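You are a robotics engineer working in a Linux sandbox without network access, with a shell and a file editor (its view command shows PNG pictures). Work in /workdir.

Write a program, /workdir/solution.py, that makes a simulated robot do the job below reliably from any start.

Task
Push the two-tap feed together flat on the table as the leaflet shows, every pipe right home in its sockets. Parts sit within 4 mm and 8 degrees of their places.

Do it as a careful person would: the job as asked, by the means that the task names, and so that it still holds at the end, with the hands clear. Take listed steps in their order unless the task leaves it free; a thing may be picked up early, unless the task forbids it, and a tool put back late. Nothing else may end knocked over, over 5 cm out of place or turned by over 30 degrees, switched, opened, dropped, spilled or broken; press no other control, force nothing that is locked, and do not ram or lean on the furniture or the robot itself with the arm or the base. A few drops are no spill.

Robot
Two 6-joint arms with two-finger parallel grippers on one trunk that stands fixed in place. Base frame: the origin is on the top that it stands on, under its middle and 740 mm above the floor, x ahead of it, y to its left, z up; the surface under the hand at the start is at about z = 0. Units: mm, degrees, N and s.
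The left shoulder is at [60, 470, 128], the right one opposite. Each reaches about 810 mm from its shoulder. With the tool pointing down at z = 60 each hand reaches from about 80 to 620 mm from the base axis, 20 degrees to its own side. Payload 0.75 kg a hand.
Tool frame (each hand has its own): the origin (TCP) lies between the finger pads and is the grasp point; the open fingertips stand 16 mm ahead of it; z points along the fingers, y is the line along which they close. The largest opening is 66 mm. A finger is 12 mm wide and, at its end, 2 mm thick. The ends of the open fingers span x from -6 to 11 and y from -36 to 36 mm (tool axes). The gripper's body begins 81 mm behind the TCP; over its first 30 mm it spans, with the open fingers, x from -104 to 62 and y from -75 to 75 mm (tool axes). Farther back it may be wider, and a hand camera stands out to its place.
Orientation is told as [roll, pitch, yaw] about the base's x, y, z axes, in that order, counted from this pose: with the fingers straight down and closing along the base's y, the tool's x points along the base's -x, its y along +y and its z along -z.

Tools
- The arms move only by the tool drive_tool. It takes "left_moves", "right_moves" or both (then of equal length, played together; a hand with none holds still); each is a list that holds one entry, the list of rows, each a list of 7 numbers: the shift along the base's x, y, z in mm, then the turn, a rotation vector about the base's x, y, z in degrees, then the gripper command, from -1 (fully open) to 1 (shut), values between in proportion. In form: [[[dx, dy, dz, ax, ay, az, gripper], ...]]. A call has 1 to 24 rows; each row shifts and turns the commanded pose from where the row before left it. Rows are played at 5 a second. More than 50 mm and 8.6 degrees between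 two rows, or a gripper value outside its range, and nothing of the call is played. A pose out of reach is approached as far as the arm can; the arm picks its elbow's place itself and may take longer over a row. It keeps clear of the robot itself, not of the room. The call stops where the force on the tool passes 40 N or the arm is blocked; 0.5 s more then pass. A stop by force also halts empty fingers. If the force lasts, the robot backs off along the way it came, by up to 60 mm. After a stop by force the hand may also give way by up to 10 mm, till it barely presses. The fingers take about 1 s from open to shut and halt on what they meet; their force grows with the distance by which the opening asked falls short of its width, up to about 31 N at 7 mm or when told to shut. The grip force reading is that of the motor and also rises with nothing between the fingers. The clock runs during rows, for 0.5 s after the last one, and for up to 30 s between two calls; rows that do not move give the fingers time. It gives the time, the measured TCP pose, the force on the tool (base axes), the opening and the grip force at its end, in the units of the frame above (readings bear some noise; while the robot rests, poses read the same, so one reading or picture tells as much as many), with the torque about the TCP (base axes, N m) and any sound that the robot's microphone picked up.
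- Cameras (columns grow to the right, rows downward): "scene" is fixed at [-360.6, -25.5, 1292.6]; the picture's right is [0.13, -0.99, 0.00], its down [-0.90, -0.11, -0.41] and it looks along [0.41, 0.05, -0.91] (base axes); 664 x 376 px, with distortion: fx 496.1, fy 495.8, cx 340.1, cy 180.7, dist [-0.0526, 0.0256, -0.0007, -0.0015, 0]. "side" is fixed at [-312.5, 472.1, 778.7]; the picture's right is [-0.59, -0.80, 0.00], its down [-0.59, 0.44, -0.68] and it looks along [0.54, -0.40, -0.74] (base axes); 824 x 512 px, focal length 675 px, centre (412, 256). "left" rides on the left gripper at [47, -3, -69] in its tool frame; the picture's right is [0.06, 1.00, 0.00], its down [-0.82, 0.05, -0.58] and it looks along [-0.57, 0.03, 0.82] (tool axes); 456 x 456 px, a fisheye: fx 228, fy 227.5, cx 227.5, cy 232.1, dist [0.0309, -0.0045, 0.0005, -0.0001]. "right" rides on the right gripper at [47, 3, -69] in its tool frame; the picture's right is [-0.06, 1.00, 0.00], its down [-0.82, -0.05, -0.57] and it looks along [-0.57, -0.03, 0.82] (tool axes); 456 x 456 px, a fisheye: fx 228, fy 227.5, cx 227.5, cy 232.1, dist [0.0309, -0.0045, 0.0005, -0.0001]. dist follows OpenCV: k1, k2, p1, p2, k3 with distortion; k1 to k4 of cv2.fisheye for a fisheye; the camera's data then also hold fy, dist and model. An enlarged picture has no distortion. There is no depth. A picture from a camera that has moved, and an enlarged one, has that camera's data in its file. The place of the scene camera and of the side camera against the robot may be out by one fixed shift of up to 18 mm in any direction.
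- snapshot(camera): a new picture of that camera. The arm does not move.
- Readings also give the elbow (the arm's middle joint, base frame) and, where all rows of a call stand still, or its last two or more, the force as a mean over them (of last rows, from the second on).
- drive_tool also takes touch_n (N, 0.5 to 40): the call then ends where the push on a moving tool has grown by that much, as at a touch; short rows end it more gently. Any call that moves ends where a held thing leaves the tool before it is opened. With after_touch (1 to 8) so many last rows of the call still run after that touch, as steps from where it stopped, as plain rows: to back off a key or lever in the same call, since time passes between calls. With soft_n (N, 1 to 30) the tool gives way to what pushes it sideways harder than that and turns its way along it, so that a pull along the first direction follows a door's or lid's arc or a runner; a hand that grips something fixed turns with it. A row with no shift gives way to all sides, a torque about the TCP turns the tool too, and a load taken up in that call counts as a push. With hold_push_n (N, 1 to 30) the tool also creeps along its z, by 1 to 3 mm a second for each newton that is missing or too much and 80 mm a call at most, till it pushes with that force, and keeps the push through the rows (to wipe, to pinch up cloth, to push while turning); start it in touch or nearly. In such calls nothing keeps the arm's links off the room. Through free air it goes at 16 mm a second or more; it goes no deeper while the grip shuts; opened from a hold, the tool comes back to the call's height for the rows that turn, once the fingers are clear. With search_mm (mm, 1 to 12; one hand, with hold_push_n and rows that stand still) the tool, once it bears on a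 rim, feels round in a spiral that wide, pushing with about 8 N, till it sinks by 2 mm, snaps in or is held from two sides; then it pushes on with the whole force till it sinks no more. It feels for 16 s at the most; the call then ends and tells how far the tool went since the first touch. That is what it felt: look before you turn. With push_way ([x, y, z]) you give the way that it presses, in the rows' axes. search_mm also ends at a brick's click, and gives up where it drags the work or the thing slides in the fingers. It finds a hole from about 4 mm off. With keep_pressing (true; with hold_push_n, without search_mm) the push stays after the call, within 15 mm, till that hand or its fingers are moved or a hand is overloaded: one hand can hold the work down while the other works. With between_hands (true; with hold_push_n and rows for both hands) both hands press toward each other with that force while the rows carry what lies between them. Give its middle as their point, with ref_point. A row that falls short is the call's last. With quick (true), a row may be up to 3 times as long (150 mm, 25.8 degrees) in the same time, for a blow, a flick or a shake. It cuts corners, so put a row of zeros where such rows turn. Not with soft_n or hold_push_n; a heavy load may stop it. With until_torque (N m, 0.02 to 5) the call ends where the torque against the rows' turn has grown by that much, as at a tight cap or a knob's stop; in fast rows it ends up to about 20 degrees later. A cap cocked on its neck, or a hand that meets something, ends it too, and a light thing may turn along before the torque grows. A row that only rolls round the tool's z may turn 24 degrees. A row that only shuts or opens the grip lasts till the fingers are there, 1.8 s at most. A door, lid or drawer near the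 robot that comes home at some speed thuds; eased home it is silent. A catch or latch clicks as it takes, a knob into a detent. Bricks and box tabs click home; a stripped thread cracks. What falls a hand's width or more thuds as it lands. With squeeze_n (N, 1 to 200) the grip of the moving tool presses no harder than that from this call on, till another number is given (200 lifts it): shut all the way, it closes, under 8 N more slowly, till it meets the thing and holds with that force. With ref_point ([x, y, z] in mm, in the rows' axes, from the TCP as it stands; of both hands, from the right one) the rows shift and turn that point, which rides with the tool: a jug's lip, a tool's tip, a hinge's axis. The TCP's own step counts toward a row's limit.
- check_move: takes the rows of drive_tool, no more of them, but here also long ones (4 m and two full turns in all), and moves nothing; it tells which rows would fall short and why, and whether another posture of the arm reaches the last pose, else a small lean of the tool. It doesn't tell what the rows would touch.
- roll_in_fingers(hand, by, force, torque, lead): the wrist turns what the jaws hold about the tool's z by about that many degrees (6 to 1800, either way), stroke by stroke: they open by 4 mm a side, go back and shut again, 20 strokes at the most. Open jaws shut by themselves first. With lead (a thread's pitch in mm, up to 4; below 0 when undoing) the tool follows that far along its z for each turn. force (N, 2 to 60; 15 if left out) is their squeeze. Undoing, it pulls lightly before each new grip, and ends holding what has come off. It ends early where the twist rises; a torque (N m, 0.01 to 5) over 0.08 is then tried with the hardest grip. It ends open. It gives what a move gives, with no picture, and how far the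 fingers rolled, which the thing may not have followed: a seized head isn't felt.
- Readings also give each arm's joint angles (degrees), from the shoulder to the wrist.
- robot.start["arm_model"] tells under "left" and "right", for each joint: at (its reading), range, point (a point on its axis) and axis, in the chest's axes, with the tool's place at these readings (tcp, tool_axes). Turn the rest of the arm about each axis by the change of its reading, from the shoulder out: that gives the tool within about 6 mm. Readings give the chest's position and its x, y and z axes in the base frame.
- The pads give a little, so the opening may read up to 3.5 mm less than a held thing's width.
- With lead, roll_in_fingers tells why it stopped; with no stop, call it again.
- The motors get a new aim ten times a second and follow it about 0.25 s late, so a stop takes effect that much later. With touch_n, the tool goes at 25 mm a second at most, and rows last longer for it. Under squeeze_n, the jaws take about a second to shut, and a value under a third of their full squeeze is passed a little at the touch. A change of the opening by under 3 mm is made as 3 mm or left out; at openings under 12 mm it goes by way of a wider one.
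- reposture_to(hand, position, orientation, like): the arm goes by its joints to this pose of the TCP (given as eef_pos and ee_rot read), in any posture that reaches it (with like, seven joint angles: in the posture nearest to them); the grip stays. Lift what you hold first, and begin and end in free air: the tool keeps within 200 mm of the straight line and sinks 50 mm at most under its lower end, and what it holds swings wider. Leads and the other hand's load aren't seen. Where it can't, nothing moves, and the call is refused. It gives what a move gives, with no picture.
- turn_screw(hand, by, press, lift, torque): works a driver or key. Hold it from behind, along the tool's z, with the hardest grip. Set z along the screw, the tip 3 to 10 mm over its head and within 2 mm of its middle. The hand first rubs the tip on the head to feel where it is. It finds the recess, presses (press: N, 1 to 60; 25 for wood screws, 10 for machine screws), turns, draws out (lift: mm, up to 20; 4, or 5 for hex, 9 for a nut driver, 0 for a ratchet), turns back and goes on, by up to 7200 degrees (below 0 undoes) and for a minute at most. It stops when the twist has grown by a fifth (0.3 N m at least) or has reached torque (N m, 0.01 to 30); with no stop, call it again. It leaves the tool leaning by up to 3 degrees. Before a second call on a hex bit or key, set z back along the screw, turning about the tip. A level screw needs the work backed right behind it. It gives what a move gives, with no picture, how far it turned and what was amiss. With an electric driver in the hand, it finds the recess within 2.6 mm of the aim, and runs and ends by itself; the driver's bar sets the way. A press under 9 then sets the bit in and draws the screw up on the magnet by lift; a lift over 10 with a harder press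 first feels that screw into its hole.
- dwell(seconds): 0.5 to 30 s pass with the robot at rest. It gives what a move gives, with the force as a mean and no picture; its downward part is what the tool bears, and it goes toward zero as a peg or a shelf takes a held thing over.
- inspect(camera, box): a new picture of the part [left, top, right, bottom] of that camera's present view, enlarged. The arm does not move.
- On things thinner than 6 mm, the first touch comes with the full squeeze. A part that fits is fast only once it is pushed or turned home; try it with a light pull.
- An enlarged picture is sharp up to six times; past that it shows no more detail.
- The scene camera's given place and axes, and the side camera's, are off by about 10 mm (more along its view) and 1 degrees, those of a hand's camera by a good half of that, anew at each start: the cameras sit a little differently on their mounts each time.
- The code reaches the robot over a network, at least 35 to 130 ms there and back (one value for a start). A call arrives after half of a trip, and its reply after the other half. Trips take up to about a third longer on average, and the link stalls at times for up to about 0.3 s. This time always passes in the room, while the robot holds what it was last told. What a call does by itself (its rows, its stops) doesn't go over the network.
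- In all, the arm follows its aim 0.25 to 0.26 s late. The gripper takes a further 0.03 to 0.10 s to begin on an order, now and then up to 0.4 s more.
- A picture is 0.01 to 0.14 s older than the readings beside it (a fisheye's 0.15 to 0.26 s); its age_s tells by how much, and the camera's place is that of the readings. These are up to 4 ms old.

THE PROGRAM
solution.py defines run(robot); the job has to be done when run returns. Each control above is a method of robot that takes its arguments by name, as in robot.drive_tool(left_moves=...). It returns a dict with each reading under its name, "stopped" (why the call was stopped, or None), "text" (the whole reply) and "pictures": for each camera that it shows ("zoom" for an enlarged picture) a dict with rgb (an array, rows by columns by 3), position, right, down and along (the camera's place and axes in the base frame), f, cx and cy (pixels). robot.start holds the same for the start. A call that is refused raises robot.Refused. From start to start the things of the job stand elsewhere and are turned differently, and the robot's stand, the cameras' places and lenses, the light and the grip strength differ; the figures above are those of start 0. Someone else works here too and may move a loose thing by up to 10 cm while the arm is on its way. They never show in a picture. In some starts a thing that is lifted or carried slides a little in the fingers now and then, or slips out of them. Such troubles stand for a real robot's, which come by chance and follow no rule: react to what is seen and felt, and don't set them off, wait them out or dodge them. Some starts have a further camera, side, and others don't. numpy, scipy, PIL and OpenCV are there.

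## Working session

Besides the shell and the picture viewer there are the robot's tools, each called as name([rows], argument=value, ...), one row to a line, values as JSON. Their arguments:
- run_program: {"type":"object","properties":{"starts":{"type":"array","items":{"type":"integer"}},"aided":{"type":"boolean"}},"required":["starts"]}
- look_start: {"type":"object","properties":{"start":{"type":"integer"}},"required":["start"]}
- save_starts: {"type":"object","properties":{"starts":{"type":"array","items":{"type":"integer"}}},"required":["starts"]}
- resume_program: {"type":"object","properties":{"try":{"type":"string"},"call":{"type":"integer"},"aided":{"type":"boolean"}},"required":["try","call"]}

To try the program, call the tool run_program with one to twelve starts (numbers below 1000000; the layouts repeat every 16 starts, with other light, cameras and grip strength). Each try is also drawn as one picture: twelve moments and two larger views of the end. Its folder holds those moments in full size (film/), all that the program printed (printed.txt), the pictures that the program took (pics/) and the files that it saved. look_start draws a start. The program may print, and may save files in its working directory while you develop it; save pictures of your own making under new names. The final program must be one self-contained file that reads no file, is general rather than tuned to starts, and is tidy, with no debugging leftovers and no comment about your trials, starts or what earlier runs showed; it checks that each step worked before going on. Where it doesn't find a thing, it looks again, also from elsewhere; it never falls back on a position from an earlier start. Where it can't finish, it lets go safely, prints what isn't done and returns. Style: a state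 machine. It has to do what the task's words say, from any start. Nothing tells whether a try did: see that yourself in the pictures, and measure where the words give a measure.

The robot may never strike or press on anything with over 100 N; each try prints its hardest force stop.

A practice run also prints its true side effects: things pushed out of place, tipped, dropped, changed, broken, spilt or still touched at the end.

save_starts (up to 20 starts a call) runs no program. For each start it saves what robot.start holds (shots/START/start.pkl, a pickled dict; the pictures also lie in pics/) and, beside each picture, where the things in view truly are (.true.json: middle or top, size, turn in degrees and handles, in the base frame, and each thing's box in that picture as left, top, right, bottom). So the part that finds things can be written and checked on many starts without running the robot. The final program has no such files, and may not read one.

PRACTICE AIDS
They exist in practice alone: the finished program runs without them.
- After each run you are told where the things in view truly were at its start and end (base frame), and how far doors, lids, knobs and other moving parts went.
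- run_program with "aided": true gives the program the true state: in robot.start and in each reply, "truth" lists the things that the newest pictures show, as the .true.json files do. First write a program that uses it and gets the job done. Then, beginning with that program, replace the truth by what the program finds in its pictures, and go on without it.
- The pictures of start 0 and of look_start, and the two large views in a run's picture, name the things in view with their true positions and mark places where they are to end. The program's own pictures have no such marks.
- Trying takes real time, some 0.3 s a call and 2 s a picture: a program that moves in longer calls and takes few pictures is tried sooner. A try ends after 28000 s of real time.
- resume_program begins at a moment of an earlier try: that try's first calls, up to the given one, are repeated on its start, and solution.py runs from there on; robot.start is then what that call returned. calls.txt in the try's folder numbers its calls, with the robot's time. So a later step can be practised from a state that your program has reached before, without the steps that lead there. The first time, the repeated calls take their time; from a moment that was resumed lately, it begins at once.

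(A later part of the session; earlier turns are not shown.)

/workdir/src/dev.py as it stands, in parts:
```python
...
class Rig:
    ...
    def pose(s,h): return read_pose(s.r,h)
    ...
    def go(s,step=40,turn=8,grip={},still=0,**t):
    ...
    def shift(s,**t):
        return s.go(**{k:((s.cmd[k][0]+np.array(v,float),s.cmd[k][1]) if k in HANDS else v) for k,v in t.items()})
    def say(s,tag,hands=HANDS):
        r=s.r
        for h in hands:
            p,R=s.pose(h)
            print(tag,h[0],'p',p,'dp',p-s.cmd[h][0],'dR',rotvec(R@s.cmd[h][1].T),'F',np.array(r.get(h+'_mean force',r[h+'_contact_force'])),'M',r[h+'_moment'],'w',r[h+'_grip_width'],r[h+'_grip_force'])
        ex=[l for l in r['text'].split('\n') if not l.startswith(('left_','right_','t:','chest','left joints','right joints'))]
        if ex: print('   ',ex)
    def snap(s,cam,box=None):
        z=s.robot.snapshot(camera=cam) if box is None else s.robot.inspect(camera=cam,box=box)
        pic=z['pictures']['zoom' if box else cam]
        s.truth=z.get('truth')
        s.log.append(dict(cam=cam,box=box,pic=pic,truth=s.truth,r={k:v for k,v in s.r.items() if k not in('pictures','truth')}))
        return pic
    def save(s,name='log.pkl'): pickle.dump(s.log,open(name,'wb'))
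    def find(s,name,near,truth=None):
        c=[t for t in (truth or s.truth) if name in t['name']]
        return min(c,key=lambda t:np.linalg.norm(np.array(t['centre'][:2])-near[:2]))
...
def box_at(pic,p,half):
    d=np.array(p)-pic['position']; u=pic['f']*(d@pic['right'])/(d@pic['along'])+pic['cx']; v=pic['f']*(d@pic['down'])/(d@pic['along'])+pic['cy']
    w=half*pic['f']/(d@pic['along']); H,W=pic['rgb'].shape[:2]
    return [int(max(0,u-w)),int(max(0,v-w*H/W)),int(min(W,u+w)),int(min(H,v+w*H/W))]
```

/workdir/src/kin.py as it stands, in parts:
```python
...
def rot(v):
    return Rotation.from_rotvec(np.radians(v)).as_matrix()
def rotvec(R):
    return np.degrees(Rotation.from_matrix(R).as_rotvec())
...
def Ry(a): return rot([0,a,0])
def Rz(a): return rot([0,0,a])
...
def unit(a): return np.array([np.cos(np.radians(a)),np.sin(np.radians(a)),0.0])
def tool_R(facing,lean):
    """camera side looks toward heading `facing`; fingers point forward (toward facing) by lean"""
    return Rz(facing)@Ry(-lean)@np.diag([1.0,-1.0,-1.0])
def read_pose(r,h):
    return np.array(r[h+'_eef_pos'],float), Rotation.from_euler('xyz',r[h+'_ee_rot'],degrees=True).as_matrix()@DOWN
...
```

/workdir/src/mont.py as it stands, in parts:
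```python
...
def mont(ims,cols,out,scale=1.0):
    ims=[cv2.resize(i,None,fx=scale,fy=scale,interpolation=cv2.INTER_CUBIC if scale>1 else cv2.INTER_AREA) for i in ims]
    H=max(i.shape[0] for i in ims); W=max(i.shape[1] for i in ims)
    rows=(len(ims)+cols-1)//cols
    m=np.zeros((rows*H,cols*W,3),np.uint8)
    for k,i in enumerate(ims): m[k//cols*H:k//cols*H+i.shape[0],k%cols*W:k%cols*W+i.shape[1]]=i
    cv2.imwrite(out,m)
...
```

View /workdir/tmp/a.png

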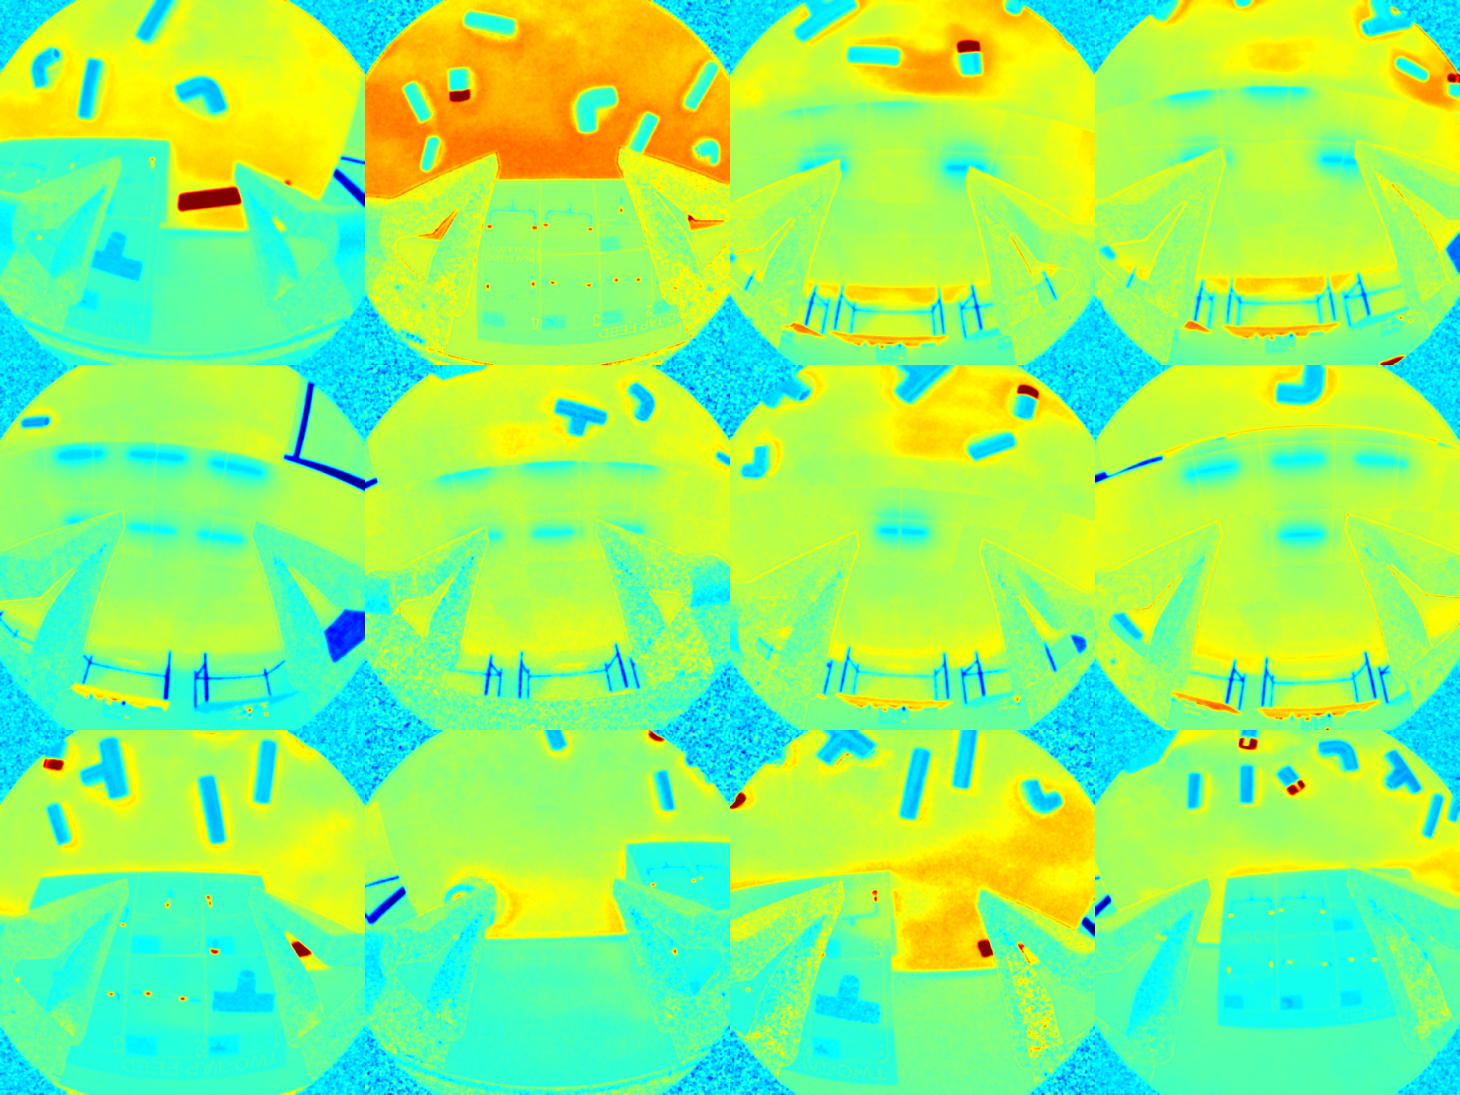

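```bash
cd /workdir; cat > src/vis.py <<'E'
from kin import *
import cv2
def frame(p=(0,0,0),R=None):
    T=np.eye(4); T[:3,3]=p
    if R is not None: T[:3,:3]=R
    return T
def flat(x,y,z,a): return frame((x,y,z),Rz(a))
def inv(T): return frame(-T[:3,:3].T@T[:3,3],T[:3,:3].T)
def apply(T,P): return np.asarray(P,float)@T[:3,:3].T+T[:3,3]
def norm(v): return v/np.maximum(np.linalg.norm(v,axis=-1,keepdims=True),1e-9)
def heading(v): return float(np.degrees(np.arctan2(v[1],v[0])))
RP,RF,LEG,CH=13.0,16.0,46.0,1.2
EX,EY,EZ=np.eye(3)
class Shape:
    def __init__(s):
        s.tubes=[]; s.rims=[]; s._made=None
    def tube(s,a,b,r,sign=1):
        s.tubes.append((np.array(a,float),np.array(b,float),r,sign)); return s
    def rim(s,c,axis,r,s1=0,s2=90,sign=1):
        s.rims.append((np.array(c,float),np.array(axis,float),r,s1,s2,sign)); return s
    def add(s,o,T):
        for a,b,r,sg in o.tubes: s.tube(apply(T,a),apply(T,b),r,sg)
        for c,ax,*rest in o.rims: s.rim(apply(T,c),T[:3,:3]@ax,*rest)
        return s
    def made(s):
        if s._made is None:
            side=[]; rim=[]
            for k,(a,b,r,sg) in enumerate(s.tubes):
                L=np.linalg.norm(b-a); n=max(1,int(round(L/2.5)))
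                for f in (np.arange(n)+.5)/n: side.append([*(a+f*(b-a)),*((b-a)/L),r,sg,k])
            for c,ax,r,s1,s2,sg in s.rims:
                e=np.cross(EZ,ax)
                for t in np.radians(np.arange(5,360,10)):
                    d=np.cos(t)*e+np.sin(t)*np.cross(ax,e)
                    n1,n2=[np.cos(np.radians(x))*d+np.sin(np.radians(x))*ax for x in (s1,s2)]
                    rim.append([*(c+r*d),*np.cross(ax,d),*n1,*n2,sg])
            s._made=np.array(side),np.array(rim)
        return s._made
    def outline(s,c):
        side,rim=s.made()
        q,t,r=side[:,:3],side[:,3:6],side[:,6:7]
        w=c-q; w=w-t*np.sum(w*t,1,keepdims=True); D=np.linalg.norm(w,axis=1,keepdims=True); w=w/np.maximum(D,1e-6)
        k=np.minimum(r/np.maximum(D,1e-6),1); o=np.sqrt(1-k*k)*np.cross(t,w)
        N=np.vstack([k*w+o,k*w-o]); P=np.vstack([q,q])+np.vstack([r,r])*N; T=np.vstack([t,t]); S=np.tile(side[:,7],2)
        w=c-rim[:,:3]; f1=np.sum(w*rim[:,6:9],1)>0; f2=np.sum(w*rim[:,9:12],1)>0
        e=rim[f1!=f2]; n=norm(np.cross(e[:,3:6],c-e[:,:3])); n*=np.sign(np.sum(n*(e[:,6:9]+e[:,9:12]),1,keepdims=True))
        return np.vstack([P,e[:,:3]]),np.vstack([T,e[:,3:6]]),np.vstack([N,n]),np.r_[S,e[:,12]]
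    def hit(s,c,rays):
        """distance along each ray to the first tube it meets"""
        A=np.array([t[0] for t in s.tubes]); B=np.array([t[1] for t in s.tubes]); r=np.array([t[2] for t in s.tubes])
        L=np.linalg.norm(B-A,axis=1); u=(B-A)/L[:,None]; o=c-A
        ou=np.sum(o*u,1); du=rays@u.T; du=np.where(np.abs(du)<1e-9,1e-9,du)
        a=np.maximum(1-du*du,1e-9); b=rays@o.T-du*ou; cc=np.sum(o*o,1)-ou*ou-r*r
        disc=b*b-a*cc; root=np.sqrt(np.maximum(disc,0))
        e0,e1=-ou/du,(L-ou)/du
        t0=np.maximum((-b-root)/a,np.minimum(e0,e1)); t1=np.minimum((-b+root)/a,np.maximum(e0,e1))
        return np.where((disc>0)&(t0<t1)&(t1>0),t0,np.inf).min(1)
def pipe(L):
    s=Shape().tube(-(L/2-CH)*EX,(L/2-CH)*EX,RP)
    for d in (EX,-EX): s.rim((L/2-CH)*d,d,RP,0,45).rim(L/2*d,d,RP-CH,45,90)
    return s
def elbow(bend=16.0):
    s=Shape().tube(bend*EX,LEG*EX,RF).tube(bend*EY,LEG*EY,RF).rim(LEG*EX,EX,RF).rim(LEG*EY,EY,RF)
    for a in np.arange(184.5,270,9):
        q=bend*(EX+EY+unit(a)); t=unit(a+90)*2.6
        s.tube(q-t,q+t,RF)
    return s
SHAPES={'long':pipe(100),'short':pipe(70),'elbow':elbow(),
 'tee':Shape().tube(-LEG*EX,LEG*EX,RF).tube(0*EY,LEG*EY,RF).rim(LEG*EX,EX,RF).rim(-LEG*EX,-EX,RF).rim(LEG*EY,EY,RF),
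 'socket':Shape().tube(-24*EX,8*EX,RF).tube(8*EX,24*EX,RF,-1).rim(-24*EX,-EX,RF).rim(24*EX,EX,RF,sign=-1)}
class Item:
    """something with a pose and a Gaussian prior on it (spread: 3 shifts mm, 3 turns deg in the axes `axes`)"""
    def __init__(s,T,spread,shape=None,axes=None):
        s.T=T.copy(); s.T0=T.copy(); s.shape=shape
        A=np.kron(np.eye(2),np.eye(3) if axes is None else axes)
        s.prior=A@np.diag(1/np.array(spread,float)**2)@A.T
    def away(s): return np.r_[s.T[:3,3]-s.T0[:3,3],rotvec(s.T[:3,:3]@s.T0[:3,:3].T)]
    def step(s,d): s.T=frame(s.T[:3,3]+d[:3],rot(d[3:])@s.T[:3,:3])
def cam_frame(pic):
    R=np.column_stack([pic['right'],pic['down'],pic['along']])
    return frame(pic['position'],Rotation.from_matrix(R).as_matrix())
class Picture:
    def __init__(s,pic,eye=None):
        s.rgb=pic['rgb'].astype(np.float32); s.eye=eye; s.model=pic.get('model'); s.k=pic.get('dist')
        s.f=np.array([pic['f'],pic.get('fy',pic['f'])]); s.c=np.array([pic['cx'],pic['cy']])-HALF
        s.h,s.w=s.rgb.shape[:2]
        g=cv2.GaussianBlur(s.rgb,(0,0),1.0)
        s.hue=np.log((g[...,0]+g[...,1])/2+6)-np.log(g[...,2]+6); s.light=g.mean(2)
        s.ok=np.ones((s.h,s.w),np.uint8)
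        if s.model=='fisheye':
            lit=cv2.morphologyEx((s.light>14).astype(np.uint8),cv2.MORPH_OPEN,np.ones((3,3)))
            v,u=np.mgrid[:s.h,:s.w]; rad=np.hypot(u-s.c[0],v-s.c[1])
            s.ok=(rad<np.percentile(rad[lit>0],99.8)-6).astype(np.uint8)
    def project(s,P,T=None):
        T=s.eye.T if T is None else T
        q=(P-T[:3,3])@T[:3,:3]
        if s.model=='fisheye':
            r=np.maximum(np.hypot(q[...,0],q[...,1]),1e-9); t=np.arctan2(r,q[...,2]); t2=t*t; k=s.k
            xy=q[...,:2]*(t*(1+t2*(k[0]+t2*(k[1]+t2*(k[2]+t2*k[3]))))/r)[...,None]
        else:
            xy=q[...,:2]/np.maximum(q[...,2:],1e-3)
            if s.k is not None:
                x,y=xy[...,0],xy[...,1]; r2=x*x+y*y; k=s.k; g=1+r2*(k[0]+r2*(k[1]+r2*k[4]))
                xy=np.stack([x*g+2*k[2]*x*y+k[3]*(r2+2*x*x),y*g+k[2]*(r2+2*y*y)+2*k[3]*x*y],-1)
        return xy*s.f+s.c
    def sample(s,img,uv,mode=cv2.INTER_LINEAR):
        flatuv=np.clip(uv,-1e4,1e4).astype(np.float32).reshape(len(uv),-1,2)
        out=cv2.remap(img,flatuv,None,mode,borderMode=cv2.BORDER_CONSTANT)
        return out.reshape(uv.shape[:-1]+img.shape[2:])
HALF=0.0
def edge_points(pic,body,others):
    c=pic.eye.T[:3,3]
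    P,T,N,S=body.shape.outline(apply(inv(body.T),c))
    R=body.T[:3,:3]; P=apply(body.T,P); T=T@R.T; N=N@R.T
    u=pic.project(P); keep=pic.sample(pic.ok,u[:,None],cv2.INTER_NEAREST)[:,0]>0
    P,T,N,S,u=P[keep],T[keep],N[keep],S[keep],u[keep]
    rays=norm(P+0.9*N-c); hit=np.full(len(P),np.inf)
    for o in others:
        if len(P): hit=np.minimum(hit,o.shape.hit(apply(inv(o.T),c),rays@o.T[:3,:3]))
    keep=hit>np.linalg.norm(P-c,axis=1)+1.5
    P,T,N,S,u,hit=P[keep],T[keep],N[keep],S[keep],u[keep],hit[keep]
    t=norm(pic.project(P+0.1*T)-u); m=np.stack([-t[:,1],t[:,0]],1)
    k=np.sum(m*(pic.project(P+0.1*N)-u),1)*10; m*=np.sign(k)[:,None]
    return dict(P=P,N=N,S=S,u=u,t=t,m=m,k=np.maximum(np.abs(k),1e-3),free=np.isinf(hit))
def peak(score,steps):
    i=np.clip(score.argmax(1),1,score.shape[1]-2); n=np.arange(len(i))
    a,b,c=score[n,i-1],score[n,i],score[n,i+1]
    return steps[i]+np.clip(0.5*(a-c)/np.minimum(a-2*b+c,-1e-9),-1,1)*(steps[1]-steps[0]),i
from scipy.ndimage import gaussian_filter1d
def measure(pic,e,reach,fine):
    """offsets (mm) of the seen outline from the model's, and their weights"""
    px=np.maximum(reach*e['k'],2.0); top=min(float(px.max()),60)+5
    steps=np.arange(-top,top+.1,0.5 if fine else 1.0)
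    uv=e['u'][:,None,None]+steps[None,:,None,None]*e['m'][:,None,None]+np.array([-1.5,0,1.5])[None,None,:,None]*e['t'][:,None,None]
    ok=pic.sample(pic.ok,uv[:,:,1],cv2.INTER_NEAREST).astype(np.float32)
    ok=gaussian_filter1d(ok,3 if fine else 2,axis=1)>0.97
    near=np.exp(-0.5*(steps/px[:,None])**2)*(np.abs(steps)<1.5*px[:,None])*ok
    n=np.arange(len(px))
    if fine:
        prof=pic.sample(pic.rgb,uv,cv2.INTER_CUBIC).mean(2)
        g=gaussian_filter1d(prof,1.6,axis=1,order=1)-gaussian_filter1d(prof,5,axis=1,order=1)
        g=np.linalg.norm(g,axis=2)*2
        d,i=peak(g*near,steps); lo=np.clip(i[:,None]+np.arange(-1,2),0,len(steps)-1)
        sub,_=peak(np.take_along_axis(g,lo,1),np.array([-.5,0,.5])); d=steps[i]+sub
        w=np.clip((g[n,i]-2)/6,0,1)*ok[n,i]
        return d/e['k'],w
    prof=pic.sample(pic.hue,uv).mean(2); light=pic.sample(pic.light,uv[:,:,1])
    g=gaussian_filter1d(prof,1.5,axis=1,order=1)*e['S'][:,None]*np.clip((gaussian_filter1d(light,1,axis=1)-25)/25,0,1)
    d,i=peak(g*near,steps)
    return d/e['k']+0.4,np.clip((g[n,i]-0.008)/0.02,0,1)*e['free']*ok[n,i]
def fit(pics,bodies,plan=((8,0),(5,0),(3,0),(1.5,0),(0.8,1),(0.5,1)),others=()):
    items=list(bodies)+list({id(p.eye):p.eye for p in pics}.values()); at={id(x):6*i for i,x in enumerate(items)}
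    for reach,fine in plan:
        rows=[];res=[];wt=[];sig=[];cut=[];who=[]; dbg=[]
        for pic in pics:
            for b in bodies:
                e=edge_points(pic,b,list(bodies)+list(others))
                if not len(e['P']): continue
                d,w=measure(pic,e,reach,fine)
                J=np.zeros((len(d),6*len(items)))
                for x,sg in ((b,1),(pic.eye,-1)):
                    J[:,at[id(x)]:at[id(x)]+6]=sg*np.hstack([e['N'],np.radians(np.cross(e['P']-x.T[:3,3],e['N']))])
                rows.append(J);res.append(d);wt.append(w); who.append(np.where(e['free']|bool(fine),at[id(b)],-1))
                sg=np.hypot(0.5/e['k'],0.1) if fine else np.hypot(1.0/e['k'],0.5)
                sig.append(sg); cut.append(np.maximum(sg*0.7,reach*(0.15 if fine else 0.3))); dbg.append((pic,e,d,w))
        if not rows: 
            for b in bodies: b.seen=b.agree=0
            return None
        J,d,w,sig,cut,who=np.vstack(rows),*map(np.concatenate,(res,wt,sig,cut,who))
        H0=np.zeros((J.shape[1],)*2); g0=np.zeros(J.shape[1])
        for x in items:
            i=at[id(x)]; H0[i:i+6,i:i+6]=x.prior; g0[i:i+6]=-x.prior@x.away()
        dx=np.zeros(J.shape[1])
        for loose in (4,2,1,1,1):
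            r=(d-J@dx)/(cut*loose); W=w/(1+r*r)**2/sig**2/4
            H=H0+(J*W[:,None]).T@J; dx=np.linalg.solve(H,g0+J.T@(W*d))
        for x in items: x.step(dx[at[id(x)]:at[id(x)]+6])
    good=(np.abs(d-J@dx)<2*cut)&(w>0.3); C=np.linalg.inv(H)
    for x in items:
        i=at[id(x)]; x.cov=C[i:i+6,i:i+6]; x.seen=int((good&(who==i)).sum()); x.agree=x.seen/max(1,(who==i).sum())
    fit.dbg=dbg
    return C
def draw(pic,bodies,scale=2,crop=None):
    im=cv2.resize(pic.rgb.astype(np.uint8)[...,::-1],None,fx=scale,fy=scale,interpolation=cv2.INTER_CUBIC)
    for b in bodies:
        e=edge_points(pic,b,bodies)
        for u,f in zip(e['u'],e['free']): cv2.circle(im,tuple(int(round(x)) for x in ((u+.5)*scale-.5)*16),16,(0,0,255) if f else (0,255,0),-1,cv2.LINE_AA,4)
    return im
E
cat > src/tr.py <<'E'
from vis import *
KIND={'long pipe':'long','short pipe':'short','feed elbow':'elbow','feed tee':'tee','brass-ended socket':'socket'}
def true_pose(t):
    k=KIND[t['name']]; c=np.array(t['centre'],float); a=t['yaw']
    if k in('long','short','socket'): return k,frame(c,Rz(a+90)@Ry(t['tilt']-90))
    if k=='tee': return k,frame(c-15.3*unit(a+90),Rz(a))
    return k,frame(c-15.3*(unit(a)+unit(a+90)),Rz(a))
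def true_bodies(truth,spread=(.4,.4,.05,.05,.05,.4)):
    out=[]
    for t in truth:
        if t['name'] in KIND:
            k,T=true_pose(t); b=Item(T,spread,SHAPES[k]); b.kind=k; out.append(b)
    return out
np.set_printoptions(precision=1,suppress=True,linewidth=200)
E
cat > /tmp/t.py <<'E'
import sys; sys.path.insert(0,'/workdir/src')
from tr import *; from mont import mont; import pickle,time
L=pickle.load(open('/workdir/runs/004_start15/log.pkl','rb'))
L2=pickle.load(open('/workdir/runs/005_start15/log.pkl','rb'))
truth=L[8]['truth']+L[11]['truth']
truth=list({tuple(t['centre']):t for t in truth}.values())
out=[]
for l in L[:8]+L2[:4]:
    eye=Item(cam_frame(l['pic']),(10,10,10,5,5,5)); pic=Picture(l['pic'],eye); B=true_bodies(truth)
    t=time.time(); fit([pic],B,[(25,0),(15,0),(8,0),(5,0),(3,0),(1.5,0),(0.8,1),(0.5,1)])
    p,R=read_pose(l['r'],l['cam'])
    print(l['cam'],p,'err base',eye.away(),'tool',R.T@eye.away()[:3],R.T@eye.away()[3:],'sd',np.sqrt(np.diag(eye.cov)),sum(b.seen for b in B),round(time.time()-t,2))
    out.append(draw(pic,B,1))
mont(out,4,'/workdir/tmp/a.png')
E
python3 /tmp/t.py
```

```text
left [228.5 203.1 199.4] err base [-3.4  0.7 -3.6  0.5 -3.1 -1.3] tool [3.5 0.7 3.6] [-0.5 -3.2  1.3] sd [1.8 1.1 0.7 0.2 0.4 0.1] 278 0.12
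right [ 229.8 -202.2  203.3] err base [ 2.4  2.7 -0.8  3.8  0.6  3.6] tool [-2.4  2.7  0.9] [-3.8  0.6 -3.6] sd [1.1 0.7 0.4 0.1 0.2 0.1] 465 0.13
left [229.8 154.5 149.6] err base [-3.8 -6.4 -2.   1.2 -2.9 -1.9] tool [6.5 3.8 1.8] [ 3.  -1.2  1.8] sd [1.1 1.2 0.5 0.3 0.3 0.1] 272 0.08
right [ 228.1 -154.5  148.7] err base [-2.5 -6.4 -1.   1.8  1.1  3.2] tool [-6.4 -2.5  1.2] [ 1.   1.8 -3.3] sd [0.9 0.9 0.6 0.2 0.2 0.1] 354 0.12
left [230.4  81.2 102. ] err base [-7.8 -6.  -0.9  0.7 -3.1 -2. ] tool [5.1 7.8 3.2] [ 2.1 -0.7  3. ] sd [0.8 0.7 0.4 0.2 0.2 0.1] 288 0.08
right [228.1 -80.9 100.9] err base [ 2.4 -5.2 -0.3  1.8 -1.   1.6] tool [-4.9  2.4 -1.8] [-0.3  1.8 -1.9] sd [0.5 0.5 0.2 0.1 0.1 0.1] 473 0.15
left [229.9  48.8  97.8] err base [-8.1 -6.9 -1.1  0.9 -3.1 -2. ] tool [5.8 8.1 3.8] [ 2.  -0.9  3. ] sd [1.  0.7 0.5 0.2 0.3 0.1] 208 0.09
right [228.3 -49.9  96.3] err base [ 2.6 -5.6 -0.2  2.  -0.8  1.6] tool [-5.2  2.7 -2.1] [-0.1  2.  -1.8] sd [0.5 0.5 0.3 0.1 0.1 0.1] 513 0.15
left [250.5  58.8  68.1] err base [-3.1  0.8 -3.9 -0.1 -1.7 -1.5] tool [ 1.2 -0.7  4.8] [-1.2 -1.6  1.1] sd [0.9 0.5 0.3 0.1 0.3 0.1] 181 0.1
right [ 343.  -168.5   72.4] err base [ 1.8  5.6 -3.1  4.3 -0.2  2.5] tool [-4.   4.3  3.1] [-3.8 -2.  -2.5] sd [2.2 0.8 0.5 0.3 1.  0.2] 131 0.07
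left [251.3  56.6  39.5] err base [-1.1  0.5 -2.3 -0.5 -0.6 -1.8] tool [ 0.2 -0.1  2.6] [-0.6 -0.8  1.7] sd [1.1 0.7 0.6 0.3 0.5 0.2] 111 0.08
right [ 342.4 -167.3   37.9] err base [ 3.5  3.  -2.6  5.8  0.9  3.1] tool [-4.4  1.2  2.6] [-5.6 -1.6 -3.1] sd [1.1 0.6 0.4 0.3 0.7 0.3] 87 0.06
```

View /workdir/tmp/a.png

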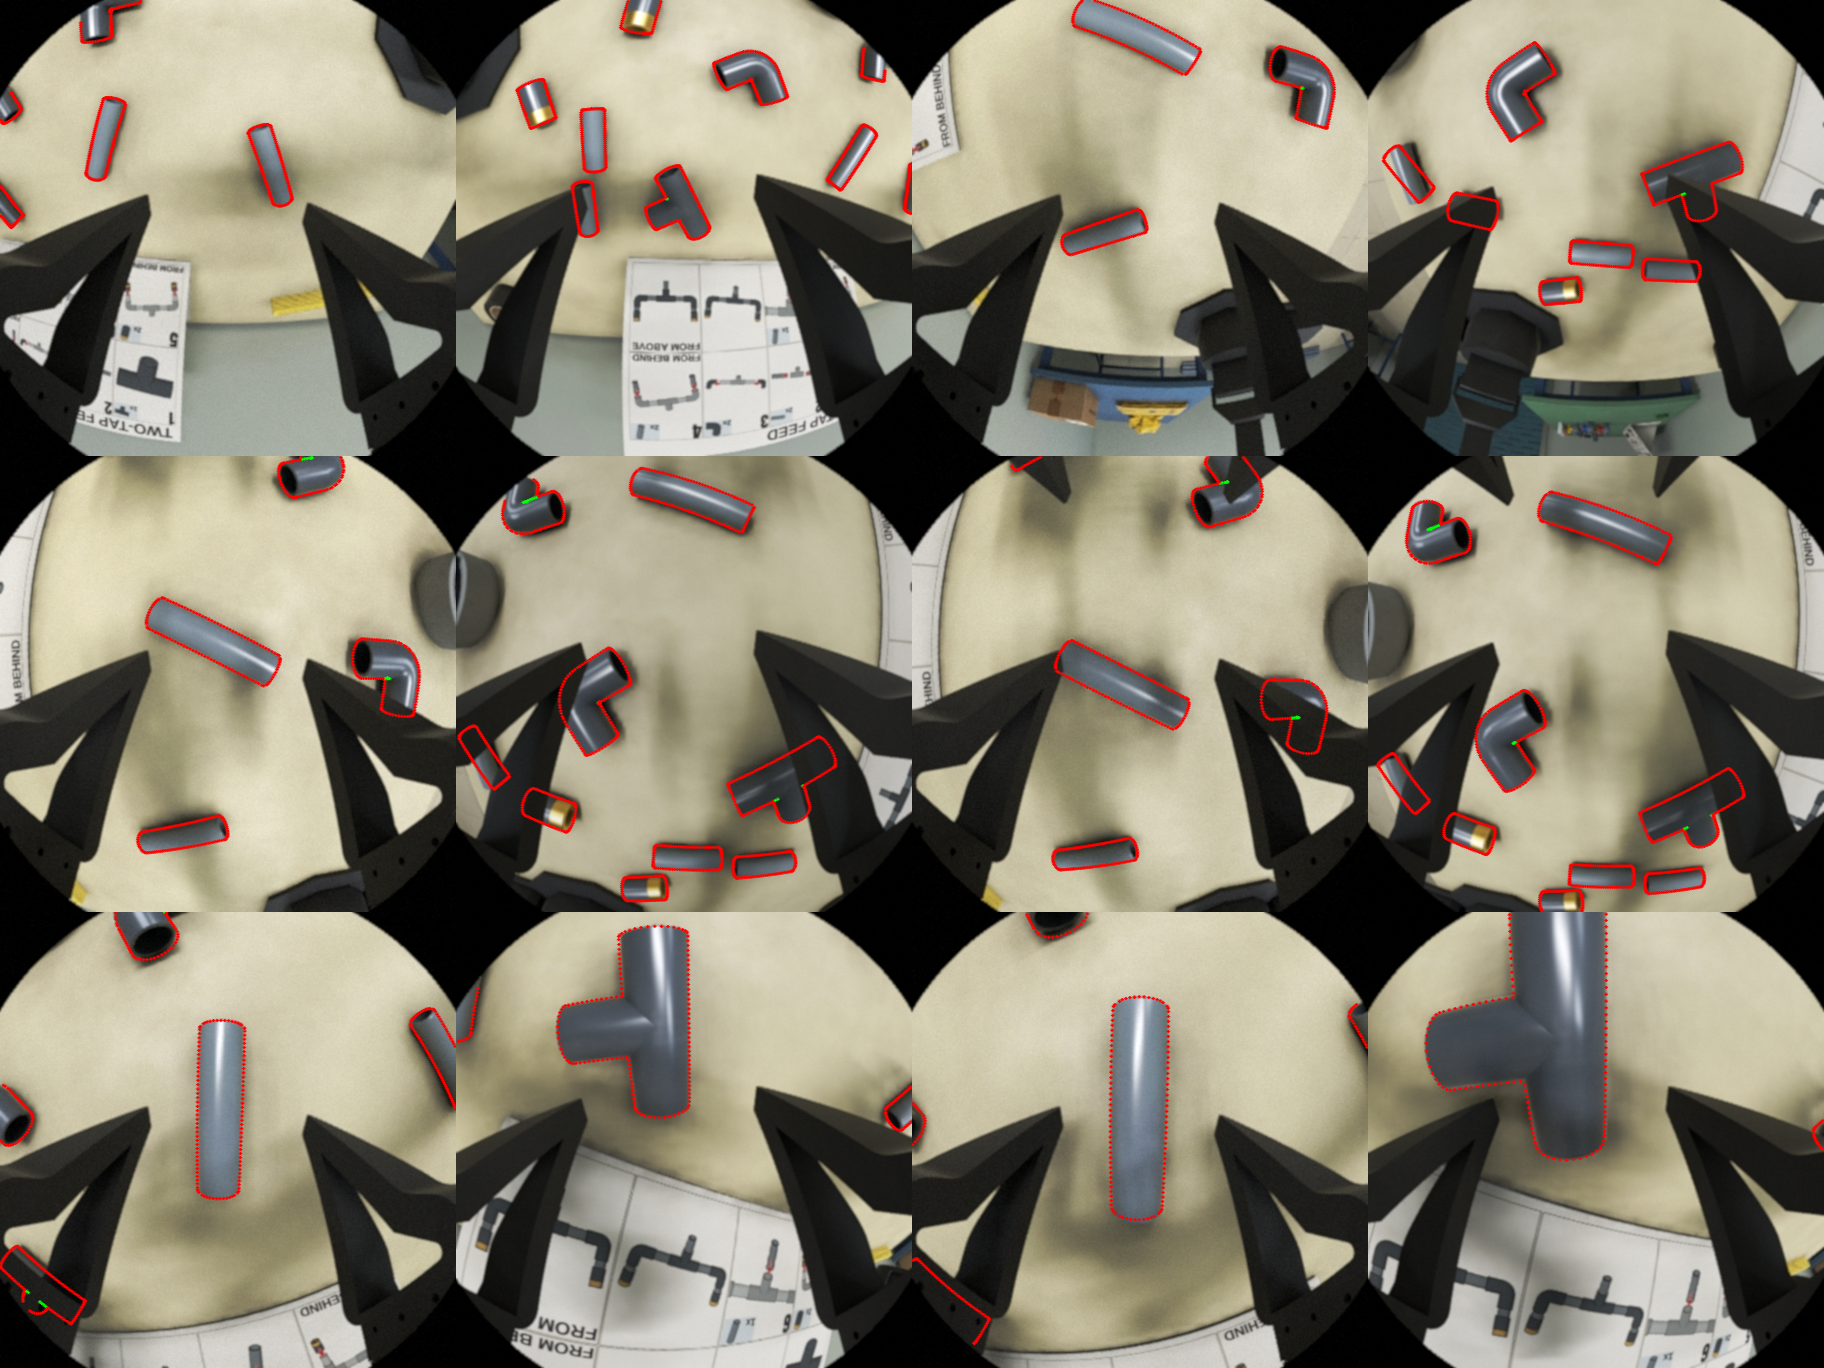

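```bash
cd /workdir
cat > solution.py <<'E'
import sys; sys.path.insert(0,'/workdir/src')
from dev import *
from tr import *
def run(robot):
    g=Rig(robot,{'left':1,'right':1})
    g.cmd={'left':(np.array([260,75,26.]),tool_R(270,25)),'right':(np.array([260,-80,24.]),tool_R(90,0))}
    L=np.array([260,75,0.]); R=np.array([260,-80,0.])
    g.snap('side')
    def st(tag):
        r=g.r; a=g.find('long',L,r['truth']); b=g.find('tee',R,r['truth'])
        F=lambda h:np.array(r.get(h+'_mean force',r[h+'_contact_force']))
        print(tag,'L',g.pose('left')[0],F('left'),'R',g.pose('right')[0],F('right'),'|',a['centre'],a['yaw'],a['tilt'],b['centre'],b['yaw'],b['tilt'],'d',a['centre'][1]-b['centre'][1])
        ex=[l for l in r['text'].split('\n') if not l.startswith(('left_','right_','t:','chest','left joints','right joints'))]
        if ex: print('   ',ex)
    def see():
        a=g.snap('left'); z=g.snap('left',[140,10,320,190])
        eye=Item(cam_frame(a),(10,10,10,4,4,4)); pics=[Picture(a,eye),Picture(z,eye)]
        B=true_bodies([g.find('long',L),g.find('tee',R)],(2,2,2,3,3,3))
        fit(pics[:1],B,[(10,0),(6,0),(4,0)]); fit(pics,B,[(3,0),(1.5,0),(.8,1),(.5,1),(.3,1)])
        cv2.imwrite(f'fit{len(g.log):03d}.png',np.hstack([draw(p,B) for p in pics]))
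        mouth=B[1].T@frame(46*EX); 
        ax=-B[0].T[:3,0]; tip=B[0].T[:3,3]+50*ax
        rel=apply(inv(mouth),tip); d=mouth[:3,:3].T@-ax
        print('   rel',rel,'yaw,pitch',np.degrees(d[1:]),[round(b.agree,2) for b in B])
        return mouth,tip,ax
    g.go(right=(np.array([262,-80,19.]),tool_R(90,2)),left=(np.array([258,70,29.]),tool_R(271,25))); st('al')
    for i in range(9):
        mouth,tip,ax=see()
        e=apply(mouth,[4,0,0])-tip; w=rotvec(Rotation.align_vectors([-mouth[:3,0]],[ax])[0].as_matrix())
        if np.linalg.norm(e[[0,2]])<0.7 and abs(e[1])<3: break
        p,Rm=g.cmd['left']; tcp=g.pose('left')[0]; w*=0.7
        g.go(left=(p+e+(rot(w)-np.eye(3))@(tcp-tip),rot(w)@Rm),step=4,still=1); st('servo')
    for i in range(26):
        g.shift(left=[0,-1.5,0],right=[0,1.5,0],still=2); st(i)
        if i%3==2: see()
        if g.r['stopped']: break
    g.snap('side',[414, 253, 487, 298])
    g.save()
E
```

```text
(no output)
```

resume_program(try="005_start15", call=55, aided=true)

```text
start 15: the program ran to its end; ended at 104 s after 72 calls; force stops 0; side effects: br tee is still touched; br arm is still touched; picture: runs/007_start15/film.png
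truly, at the start (base frame, mm): feed tee middle [322.0, -193.0, 16.0], turned -155.0 degrees; long pipe middle [241.0, 60.0, 13.0], turned -116.0 degrees; feed elbow middle [91.0, 82.0, 16.0], turned 2.0 degrees; short pipe middle [230.0, -282.0, 13.0], turned -95.0 degrees; brass-ended socket middle [89.0, -222.0, 16.0], turned -104.0 degrees; long pipe middle [277.0, 261.0, 13.0], turned -66.0 degrees; feed elbow middle [163.0, -108.0, 16.0], turned -63.0 degrees; short pipe middle [319.0, -309.0, 13.0], turned -95.0 degrees; brass-ended socket middle [177.0, -346.0, 16.0], turned -78.0 degrees; short pipe middle [6.0, -171.0, 13.0], turned -146.0 degrees; folding rule middle [538.0, 420.0, 17.0], turned -78.0 degrees; two-tap feed leaflet middle [524.0, -64.0, 133.0], turned -95.0 degrees
truly, at the end (base frame, mm): feed tee middle [251.0, -35.0, 17.0], turned 91.0 degrees; long pipe middle [265.0, 33.0, 16.0], turned 2.0 degrees; feed elbow middle [91.0, 82.0, 16.0], turned 2.0 degrees; short pipe middle [230.0, -282.0, 13.0], turned -95.0 degrees; brass-ended socket middle [89.0, -222.0, 16.0], turned -104.0 degrees; long pipe middle [277.0, 261.0, 13.0], turned -66.0 degrees; feed elbow middle [163.0, -108.0, 16.0], turned -63.0 degrees; short pipe middle [319.0, -309.0, 13.0], turned -95.0 degrees; brass-ended socket middle [177.0, -346.0, 16.0], turned -78.0 degrees; short pipe middle [6.0, -171.0, 13.0], turned -146.0 degrees; two-tap feed leaflet middle [524.0, -64.0, 133.0], turned -95.0 degrees
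 91.0 3 d 73.0
   rel [-22.5   0.6   1.6] yaw,pitch [ 0.1 -1.9] [np.float64(0.71), np.float64(0.66)]
12 L [256.   48.4  25. ] [-2.3  4.6  0. ] R [259.8 -66.   18.2] [-2.  -5.7  1.9] | [252.0, 35.0, 16.0] 2.0 91 [238.0, -36.0, 17.0] 91.0 3 d 71.0
13 L [256.7  47.4  25. ] [-2.7  5.5  0.9] R [260.6 -64.6  18.2] [-2.4 -7.1  2.3] | [253.0, 34.0, 16.0] 2.0 91 [239.0, -34.0, 17.0] 92.0 3 d 68.0
14 L [256.9  47.3  25. ] [-3.2  8.6  3.2] R [260.9 -64.7  18.2] [-2.8 -9.   2.9] | [253.0, 34.0, 16.0] 2.0 91 [239.0, -34.0, 17.0] 92.0 3 d 68.0
   rel [-28.9   0.2   0.2] yaw,pitch [0.8 2.3] [np.float64(0.7), np.float64(0.68)]
15 L [257.2  47.   25.1] [-4.  11.8  5.1] R [261.2 -64.8  18.2] [ -3.6 -11.7   4.5] | [253.0, 34.0, 16.0] 2.0 91 [240.0, -35.0, 17.0] 92.0 3 d 69.0
16 L [258.1  46.7  25. ] [-4.6 14.3  6.5] R [262.1 -65.2  18.2] [ -3.6 -14.3   6. ] | [254.0, 33.0, 16.0] 2.0 91 [240.0, -35.0, 17.0] 92.0 3 d 68.0
17 L [259.2  46.   25.2] [-4.9 17.4  7.8] R [263.4 -65.9  18.3] [ -4.4 -16.7   7.5] | [255.0, 33.0, 16.0] 2.0 91 [242.0, -36.0, 17.0] 92.0 3 d 69.0
   rel [-27.4   0.4   1. ] yaw,pitch [0.4 0.8] [np.float64(0.67), np.float64(0.63)]
18 L [260.5  45.6  25. ] [-4.9 18.8  9.1] R [264.6 -66.   18.1] [ -5.2 -19.4   8.8] | [257.0, 33.0, 16.0] 2.0 90 [243.0, -36.0, 17.0] 92.0 3 d 69.0
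19 L [262.2  45.3  24.9] [-5.8 21.8 10.6] R [266.4 -66.3  18.2] [ -5.6 -21.5  10.6] | [258.0, 32.0, 16.0] 2.0 90 [245.0, -36.0, 17.0] 92.0 3 d 68.0
20 L [263.3  45.2  25.1] [-6.1 23.4 11.3] R [267.4 -66.5  18.1] [ -5.4 -22.7  11. ] | [259.0, 32.0, 16.0] 2.0 91 [246.0, -36.0, 17.0] 92.0 3 d 68.0
   rel [-28.5   0.3   0.3] yaw,pitch [0.2 0.4] [np.float64(0.71), np.float64(0.64)]
21 L [264.5  44.8  24.8] [-6.2 25.9 12.8] R [268.6 -66.5  18.2] [ -6.  -25.   11.9] | [261.0, 32.0, 16.0] 2.0 91 [247.0, -37.0, 17.0] 91.0 3 d 69.0
22 L [265.4  44.4  24.6] [-5.6 26.1 12.3] R [269.7 -66.7  18.3] [ -6.5 -26.9  13. ] | [262.0, 32.0, 16.0] 2.0 91 [248.0, -37.0, 17.0] 91.0 3 d 69.0
23 L [266.5  44.   24. ] [-5.9 26.7 12.1] R [270.3 -66.3  18.3] [ -7.  -28.6  13.7] | [262.0, 32.0, 16.0] 2.0 91 [249.0, -36.0, 17.0] 91.0 2 d 68.0
   rel [-28.    0.3   1.1] yaw,pitch [ 0.3 -0. ] [np.float64(0.7), np.float64(0.64)]
24 L [267.3  43.   23.3] [-5.7 26.  11.7] R [271.1 -66.4  18. ] [ -6.6 -29.1  13.8] | [263.0, 32.0, 16.0] 2.0 91 [249.0, -36.0, 17.0] 91.0 2 d 68.0
25 L [268.7  41.8  22.4] [-5.  24.8  9.9] R [272.6 -65.3  18.1] [ -6.3 -29.2  13.9] | [265.0, 33.0, 16.0] 2.0 91 [251.0, -35.0, 17.0] 91.0 2 d 68.0
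```

```bash
cd /workdir; head -48 runs/007_start15/printed.txt | cut -c1-170 | sed 's/\.0,/,/g; s/\.0\]/]/g'
```

```text
al L [256.5  75.6  26.7] [-2.7  3.7  1.2] R [257.7 -80.3  18.2] [0.4 2.1 7.7] | [253, 64, 16] -2.0 89 [236, -50, 17] 92.0 3 d 114.0
   rel [18.1 -1.6 -3.6] yaw,pitch [-3.6  1.3] [np.float64(0.75), np.float64(0.74)]
servo L [251.8  62.8  29.4] [-1.2  4.1  0.7] R [257.7 -80.2  18.2] [0.7 3.9 6.2] | [249, 51, 19] 1.0 90 [236, -50, 17] 92.0 3 d 101.0
   rel [5.3 1.5 3.9] yaw,pitch [-0.5  1.8] [np.float64(0.75), np.float64(0.66)]
servo L [254.7  58.8  27.5] [0.1 0.8 2.2] R [257.7 -80.3  18.2] [0.3 2.7 6.8] | [251, 46, 18] 1.0 92 [236, -50, 17] 92.0 3 d 96.0
   rel [ 0.6 -0.9  4. ] yaw,pitch [-0.4 -0.1] [np.float64(0.7), np.float64(0.74)]
servo L [254.6  60.5  24.5] [ 1.  -1.   4.4] R [257.7 -80.3  18.1] [0.1 2.5 3.6] | [251, 48, 15] 1.0 92 [236, -50, 17] 92.0 3 d 98.0
   rel [ 2.4 -1.1  1.4] yaw,pitch [0.1 0.6] [np.float64(0.74), np.float64(0.73)]
servo L [254.8  60.6  22.8] [ 1.5 -3.2  4.8] R [257.7 -80.3  18.1] [-0.5  3.5  4.5] | [251, 48, 13] 1.0 90 [236, -50, 17] 92.0 3 d 98.0
   rel [ 2.2 -1.3 -1.9] yaw,pitch [0.4 1.7] [np.float64(0.75), np.float64(0.72)]
servo L [253.9  61.4  22.5] [ 2.9 -4.9  4.8] R [257.7 -80.3  18.1] [1.1 3.2 4.6] | [250, 49, 13] 1.0 90 [236, -50, 17] 92.0 3 d 99.0
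   rel [ 3.3 -0.1 -2.5] yaw,pitch [0.1 1.7] [np.float64(0.69), np.float64(0.73)]
servo L [252.4  62.7  22.2] [ 2.8 -4.8  4.3] R [257.7 -80.3  18.1] [0.5 2.6 3.8] | [248, 50, 13] 1.0 90 [236, -50, 17] 92.0 3 d 100.0
   rel [ 4.7  1.6 -2.7] yaw,pitch [-0.2  1.4] [np.float64(0.73), np.float64(0.7)]
servo L [252.4  62.9  22.2] [ 1.9 -3.4  2.4] R [257.7 -80.3  18.1] [-0.5  2.6  3.9] | [249, 50, 13] 1.0 90 [236, -50, 17] 92.0 3 d 100.0
   rel [ 4.6  1.2 -2.8] yaw,pitch [0.1 1.1] [np.float64(0.76), np.float64(0.7)]
servo L [252.3  62.9  22.3] [ 1.7 -4.1  0.6] R [257.8 -80.4  18.1] [0.1 2.2 4. ] | [248, 50, 13] 1.0 90 [236, -50, 17] 92.0 3 d 100.0
   rel [ 4.9  2.  -2.4] yaw,pitch [-0.3  1.1] [np.float64(0.68), np.float64(0.69)]
servo L [253.7  63.1  22.4] [ 2.  -4.1  0.8] R [257.8 -80.4  18.1] [0.3 2.7 3.7] | [249, 50, 13] 2.0 91 [236, -50, 17] 92.0 3 d 100.0
0 L [254.1  63.   22.5] [ 1.4 -2.5 -0.6] R [257.8 -80.4  18.1] [-1.4 -1.2  3.5] | [250, 50, 13] 2.0 91 [236, -50, 17] 92.0 3 d 100.0
1 L [254.1  63.   22.5] [-0.   0.  -0.6] R [257.9 -80.1  18.1] [-2.5 -5.   2.4] | [250, 50, 14] 2.0 91 [237, -50, 17] 92.0 3 d 100.0
2 L [254.1  63.1  22.8] [-0.6  1.6 -0.6] R [258.3 -79.6  18.1] [-2.4 -4.9  2.9] | [250, 50, 14] 2.0 91 [237, -49, 17] 91.0 3 d 99.0
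   rel [ 3.3 -0.1 -1.8] yaw,pitch [0.8 0.2] [np.float64(0.72), np.float64(0.73)]
3 L [254.7  61.   24.4] [-1.9  3.5 -0. ] R [259.  -78.2  18.3] [-2.6 -5.1  2.4] | [250, 48, 15] 2.0 91 [238, -48, 17] 91.0 3 d 96.0
4 L [255.1  59.8  24.9] [-2.1  3.7  0.1] R [259.6 -77.   18.2] [-2.5 -5.2  2.8] | [251, 47, 16] 2.0 91 [238, -47, 17] 91.0 3 d 94.0
5 L [255.8  58.6  25. ] [-2.4  4.  -0.2] R [259.9 -75.9  18.3] [-2.6 -5.2  2.5] | [251, 45, 16] 2.0 91 [239, -45, 17] 91.0 3 d 90.0
   rel [-6.   0.4  0.5] yaw,pitch [1.1 2.2] [np.float64(0.74), np.float64(0.71)]
6 L [255.3  56.7  24.9] [-2.   4.2 -0.1] R [259.5 -74.8  18.2] [-2.1 -4.7  0.7] | [251, 44, 16] 2.0 91 [238, -44, 17] 91.0 3 d 88.0
7 L [256.1  55.2  24.7] [-2.2  3.9 -0.3] R [259.9 -73.   18.1] [-2.1 -5.2  2.7] | [252, 42, 16] 2.0 91 [239, -43, 17] 91.0 3 d 85.0
8 L [255.6  53.8  24.9] [-2.   4.1  0.3] R [259.7 -71.6  18. ] [-2.3 -4.5  0.9] | [251, 41, 16] 2.0 91 [238, -41, 17] 91.0 3 d 82.0
   rel [-13.6   0.6   1.9] yaw,pitch [0.7 0.2] [np.float64(0.68), np.float64(0.69)]
9 L [255.7  52.4  24.9] [-2.3  4.   0.2] R [259.4 -70.2  18.1] [-2.1 -5.4  1.7] | [251, 39, 16] 2.0 91 [238, -40, 17] 91.0 3 d 79.0
10 L [255.8  50.8  25. ] [-2.2  4.2 -0.1] R [259.8 -67.8  18. ] [-2.3 -5.1  1.4] | [252, 38, 16] 2.0 91 [238, -37, 17] 91.0 3 d 75.0
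11 L [255.8  49.   24.9] [-2.2  4.5 -0. ] R [259.6 -66.8  18.1] [-2.2 -5.5  1.5] | [252, 36, 16] 2.0 91 [238, -37, 17] 91.0 3 d 73.0
   rel [-22.5   0.6   1.6] yaw,pitch [ 0.1 -1.9] [np.float64(0.71), np.float64(0.66)]
12 L [256.   48.4  25. ] [-2.3  4.6  0. ] R [259.8 -66.   18.2] [-2.  -5.7  1.9] | [252, 35, 16] 2.0 91 [238, -36, 17] 91.0 3 d 71.0
13 L [256.7  47.4  25. ] [-2.7  5.5  0.9] R [260.6 -64.6  18.2] [-2.4 -7.1  2.3] | [253, 34, 16] 2.0 91 [239, -34, 17] 92.0 3 d 68.0
14 L [256.9  47.3  25. ] [-3.2  8.6  3.2] R [260.9 -64.7  18.2] [-2.8 -9.   2.9] | [253, 34, 16] 2.0 91 [239, -34, 17] 92.0 3 d 68.0
   rel [-28.9   0.2   0.2] yaw,pitch [0.8 2.3] [np.float64(0.7), np.float64(0.68)]
15 L [257.2  47.   25.1] [-4.  11.8  5.1] R [261.2 -64.8  18.2] [ -3.6 -11.7   4.5] | [253, 34, 16] 2.0 91 [240, -35, 17] 92.0 3 d 69.0
16 L [258.1  46.7  25. ] [-4.6 14.3  6.5] R [262.1 -65.2  18.2] [ -3.6 -14.3   6. ] | [254, 33, 16] 2.0 91 [240, -35, 17] 92.0 3 d 68.0
17 L [259.2  46.   25.2] [-4.9 17.4  7.8] R [263.4 -65.9  18.3] [ -4.4 -16.7   7.5] | [255, 33, 16] 2.0 91 [242, -36, 17] 92.0 3 d 69.0
   rel [-27.4   0.4   1. ] yaw,pitch [0.4 0.8] [np.float64(0.67), np.float64(0.63)]
18 L [260.5  45.6  25. ] [-4.9 18.8  9.1] R [264.6 -66.   18.1] [ -5.2 -19.4   8.8] | [257, 33, 16] 2.0 90 [243, -36, 17] 92.0 3 d 69.0
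19 L [262.2  45.3  24.9] [-5.8 21.8 10.6] R [266.4 -66.3  18.2] [ -5.6 -21.5  10.6] | [258, 32, 16] 2.0 90 [245, -36, 17] 92.0 3 d 68.0
20 L [263.3  45.2  25.1] [-6.1 23.4 11.3] R [267.4 -66.5  18.1] [ -5.4 -22.7  11. ] | [259, 32, 16] 2.0 91 [246, -36, 17] 92.0 3 d 68.0
   rel [-28.5   0.3   0.3] yaw,pitch [0.2 0.4] [np.float64(0.71), np.float64(0.64)]
21 L [264.5  44.8  24.8] [-6.2 25.9 12.8] R [268.6 -66.5  18.2] [ -6.  -25.   11.9] | [261, 32, 16] 2.0 91 [247, -37, 17] 91.0 3 d 69.0
```

```bash
cd /workdir; cat > solution.py <<'E'
import sys; sys.path.insert(0,'/workdir/src')
from dev import *
from tr import *
def run(robot):
    g=Rig(robot,{'left':1,'right':1})
    L=np.array([260,75,0.]); R=np.array([260,-80,0.])
    g.snap('side')
    def st(tag):
        r=g.r; a=g.find('long',L,r['truth']); b=g.find('tee',R,r['truth'])
        F=lambda h:np.array(r.get(h+'_mean force',r[h+'_contact_force']))
        print(tag,'L',g.pose('left')[0],F('left'),'R',g.pose('right')[0],F('right'),'|',a['centre'],b['centre'],'d',a['centre'][1]-b['centre'][1])
        ex=[l for l in r['text'].split('\n') if not l.startswith(('left_','right_','t:','chest','left joints','right joints'))]
        if ex: print('   ',ex)
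    g.snap('scene',[215,105,275,139]); g.snap('scene',[195,75,285,160])
    for i in range(14):
        g.shift(left=[0,3,0],right=[0,-3,0],still=2); st(i)
    g.save()
E
grep -n . runs/007_start15/calls.txt | tail -2
```

```text
126:126 103.8 s drive_tool
127:127 104.0 s inspect
```

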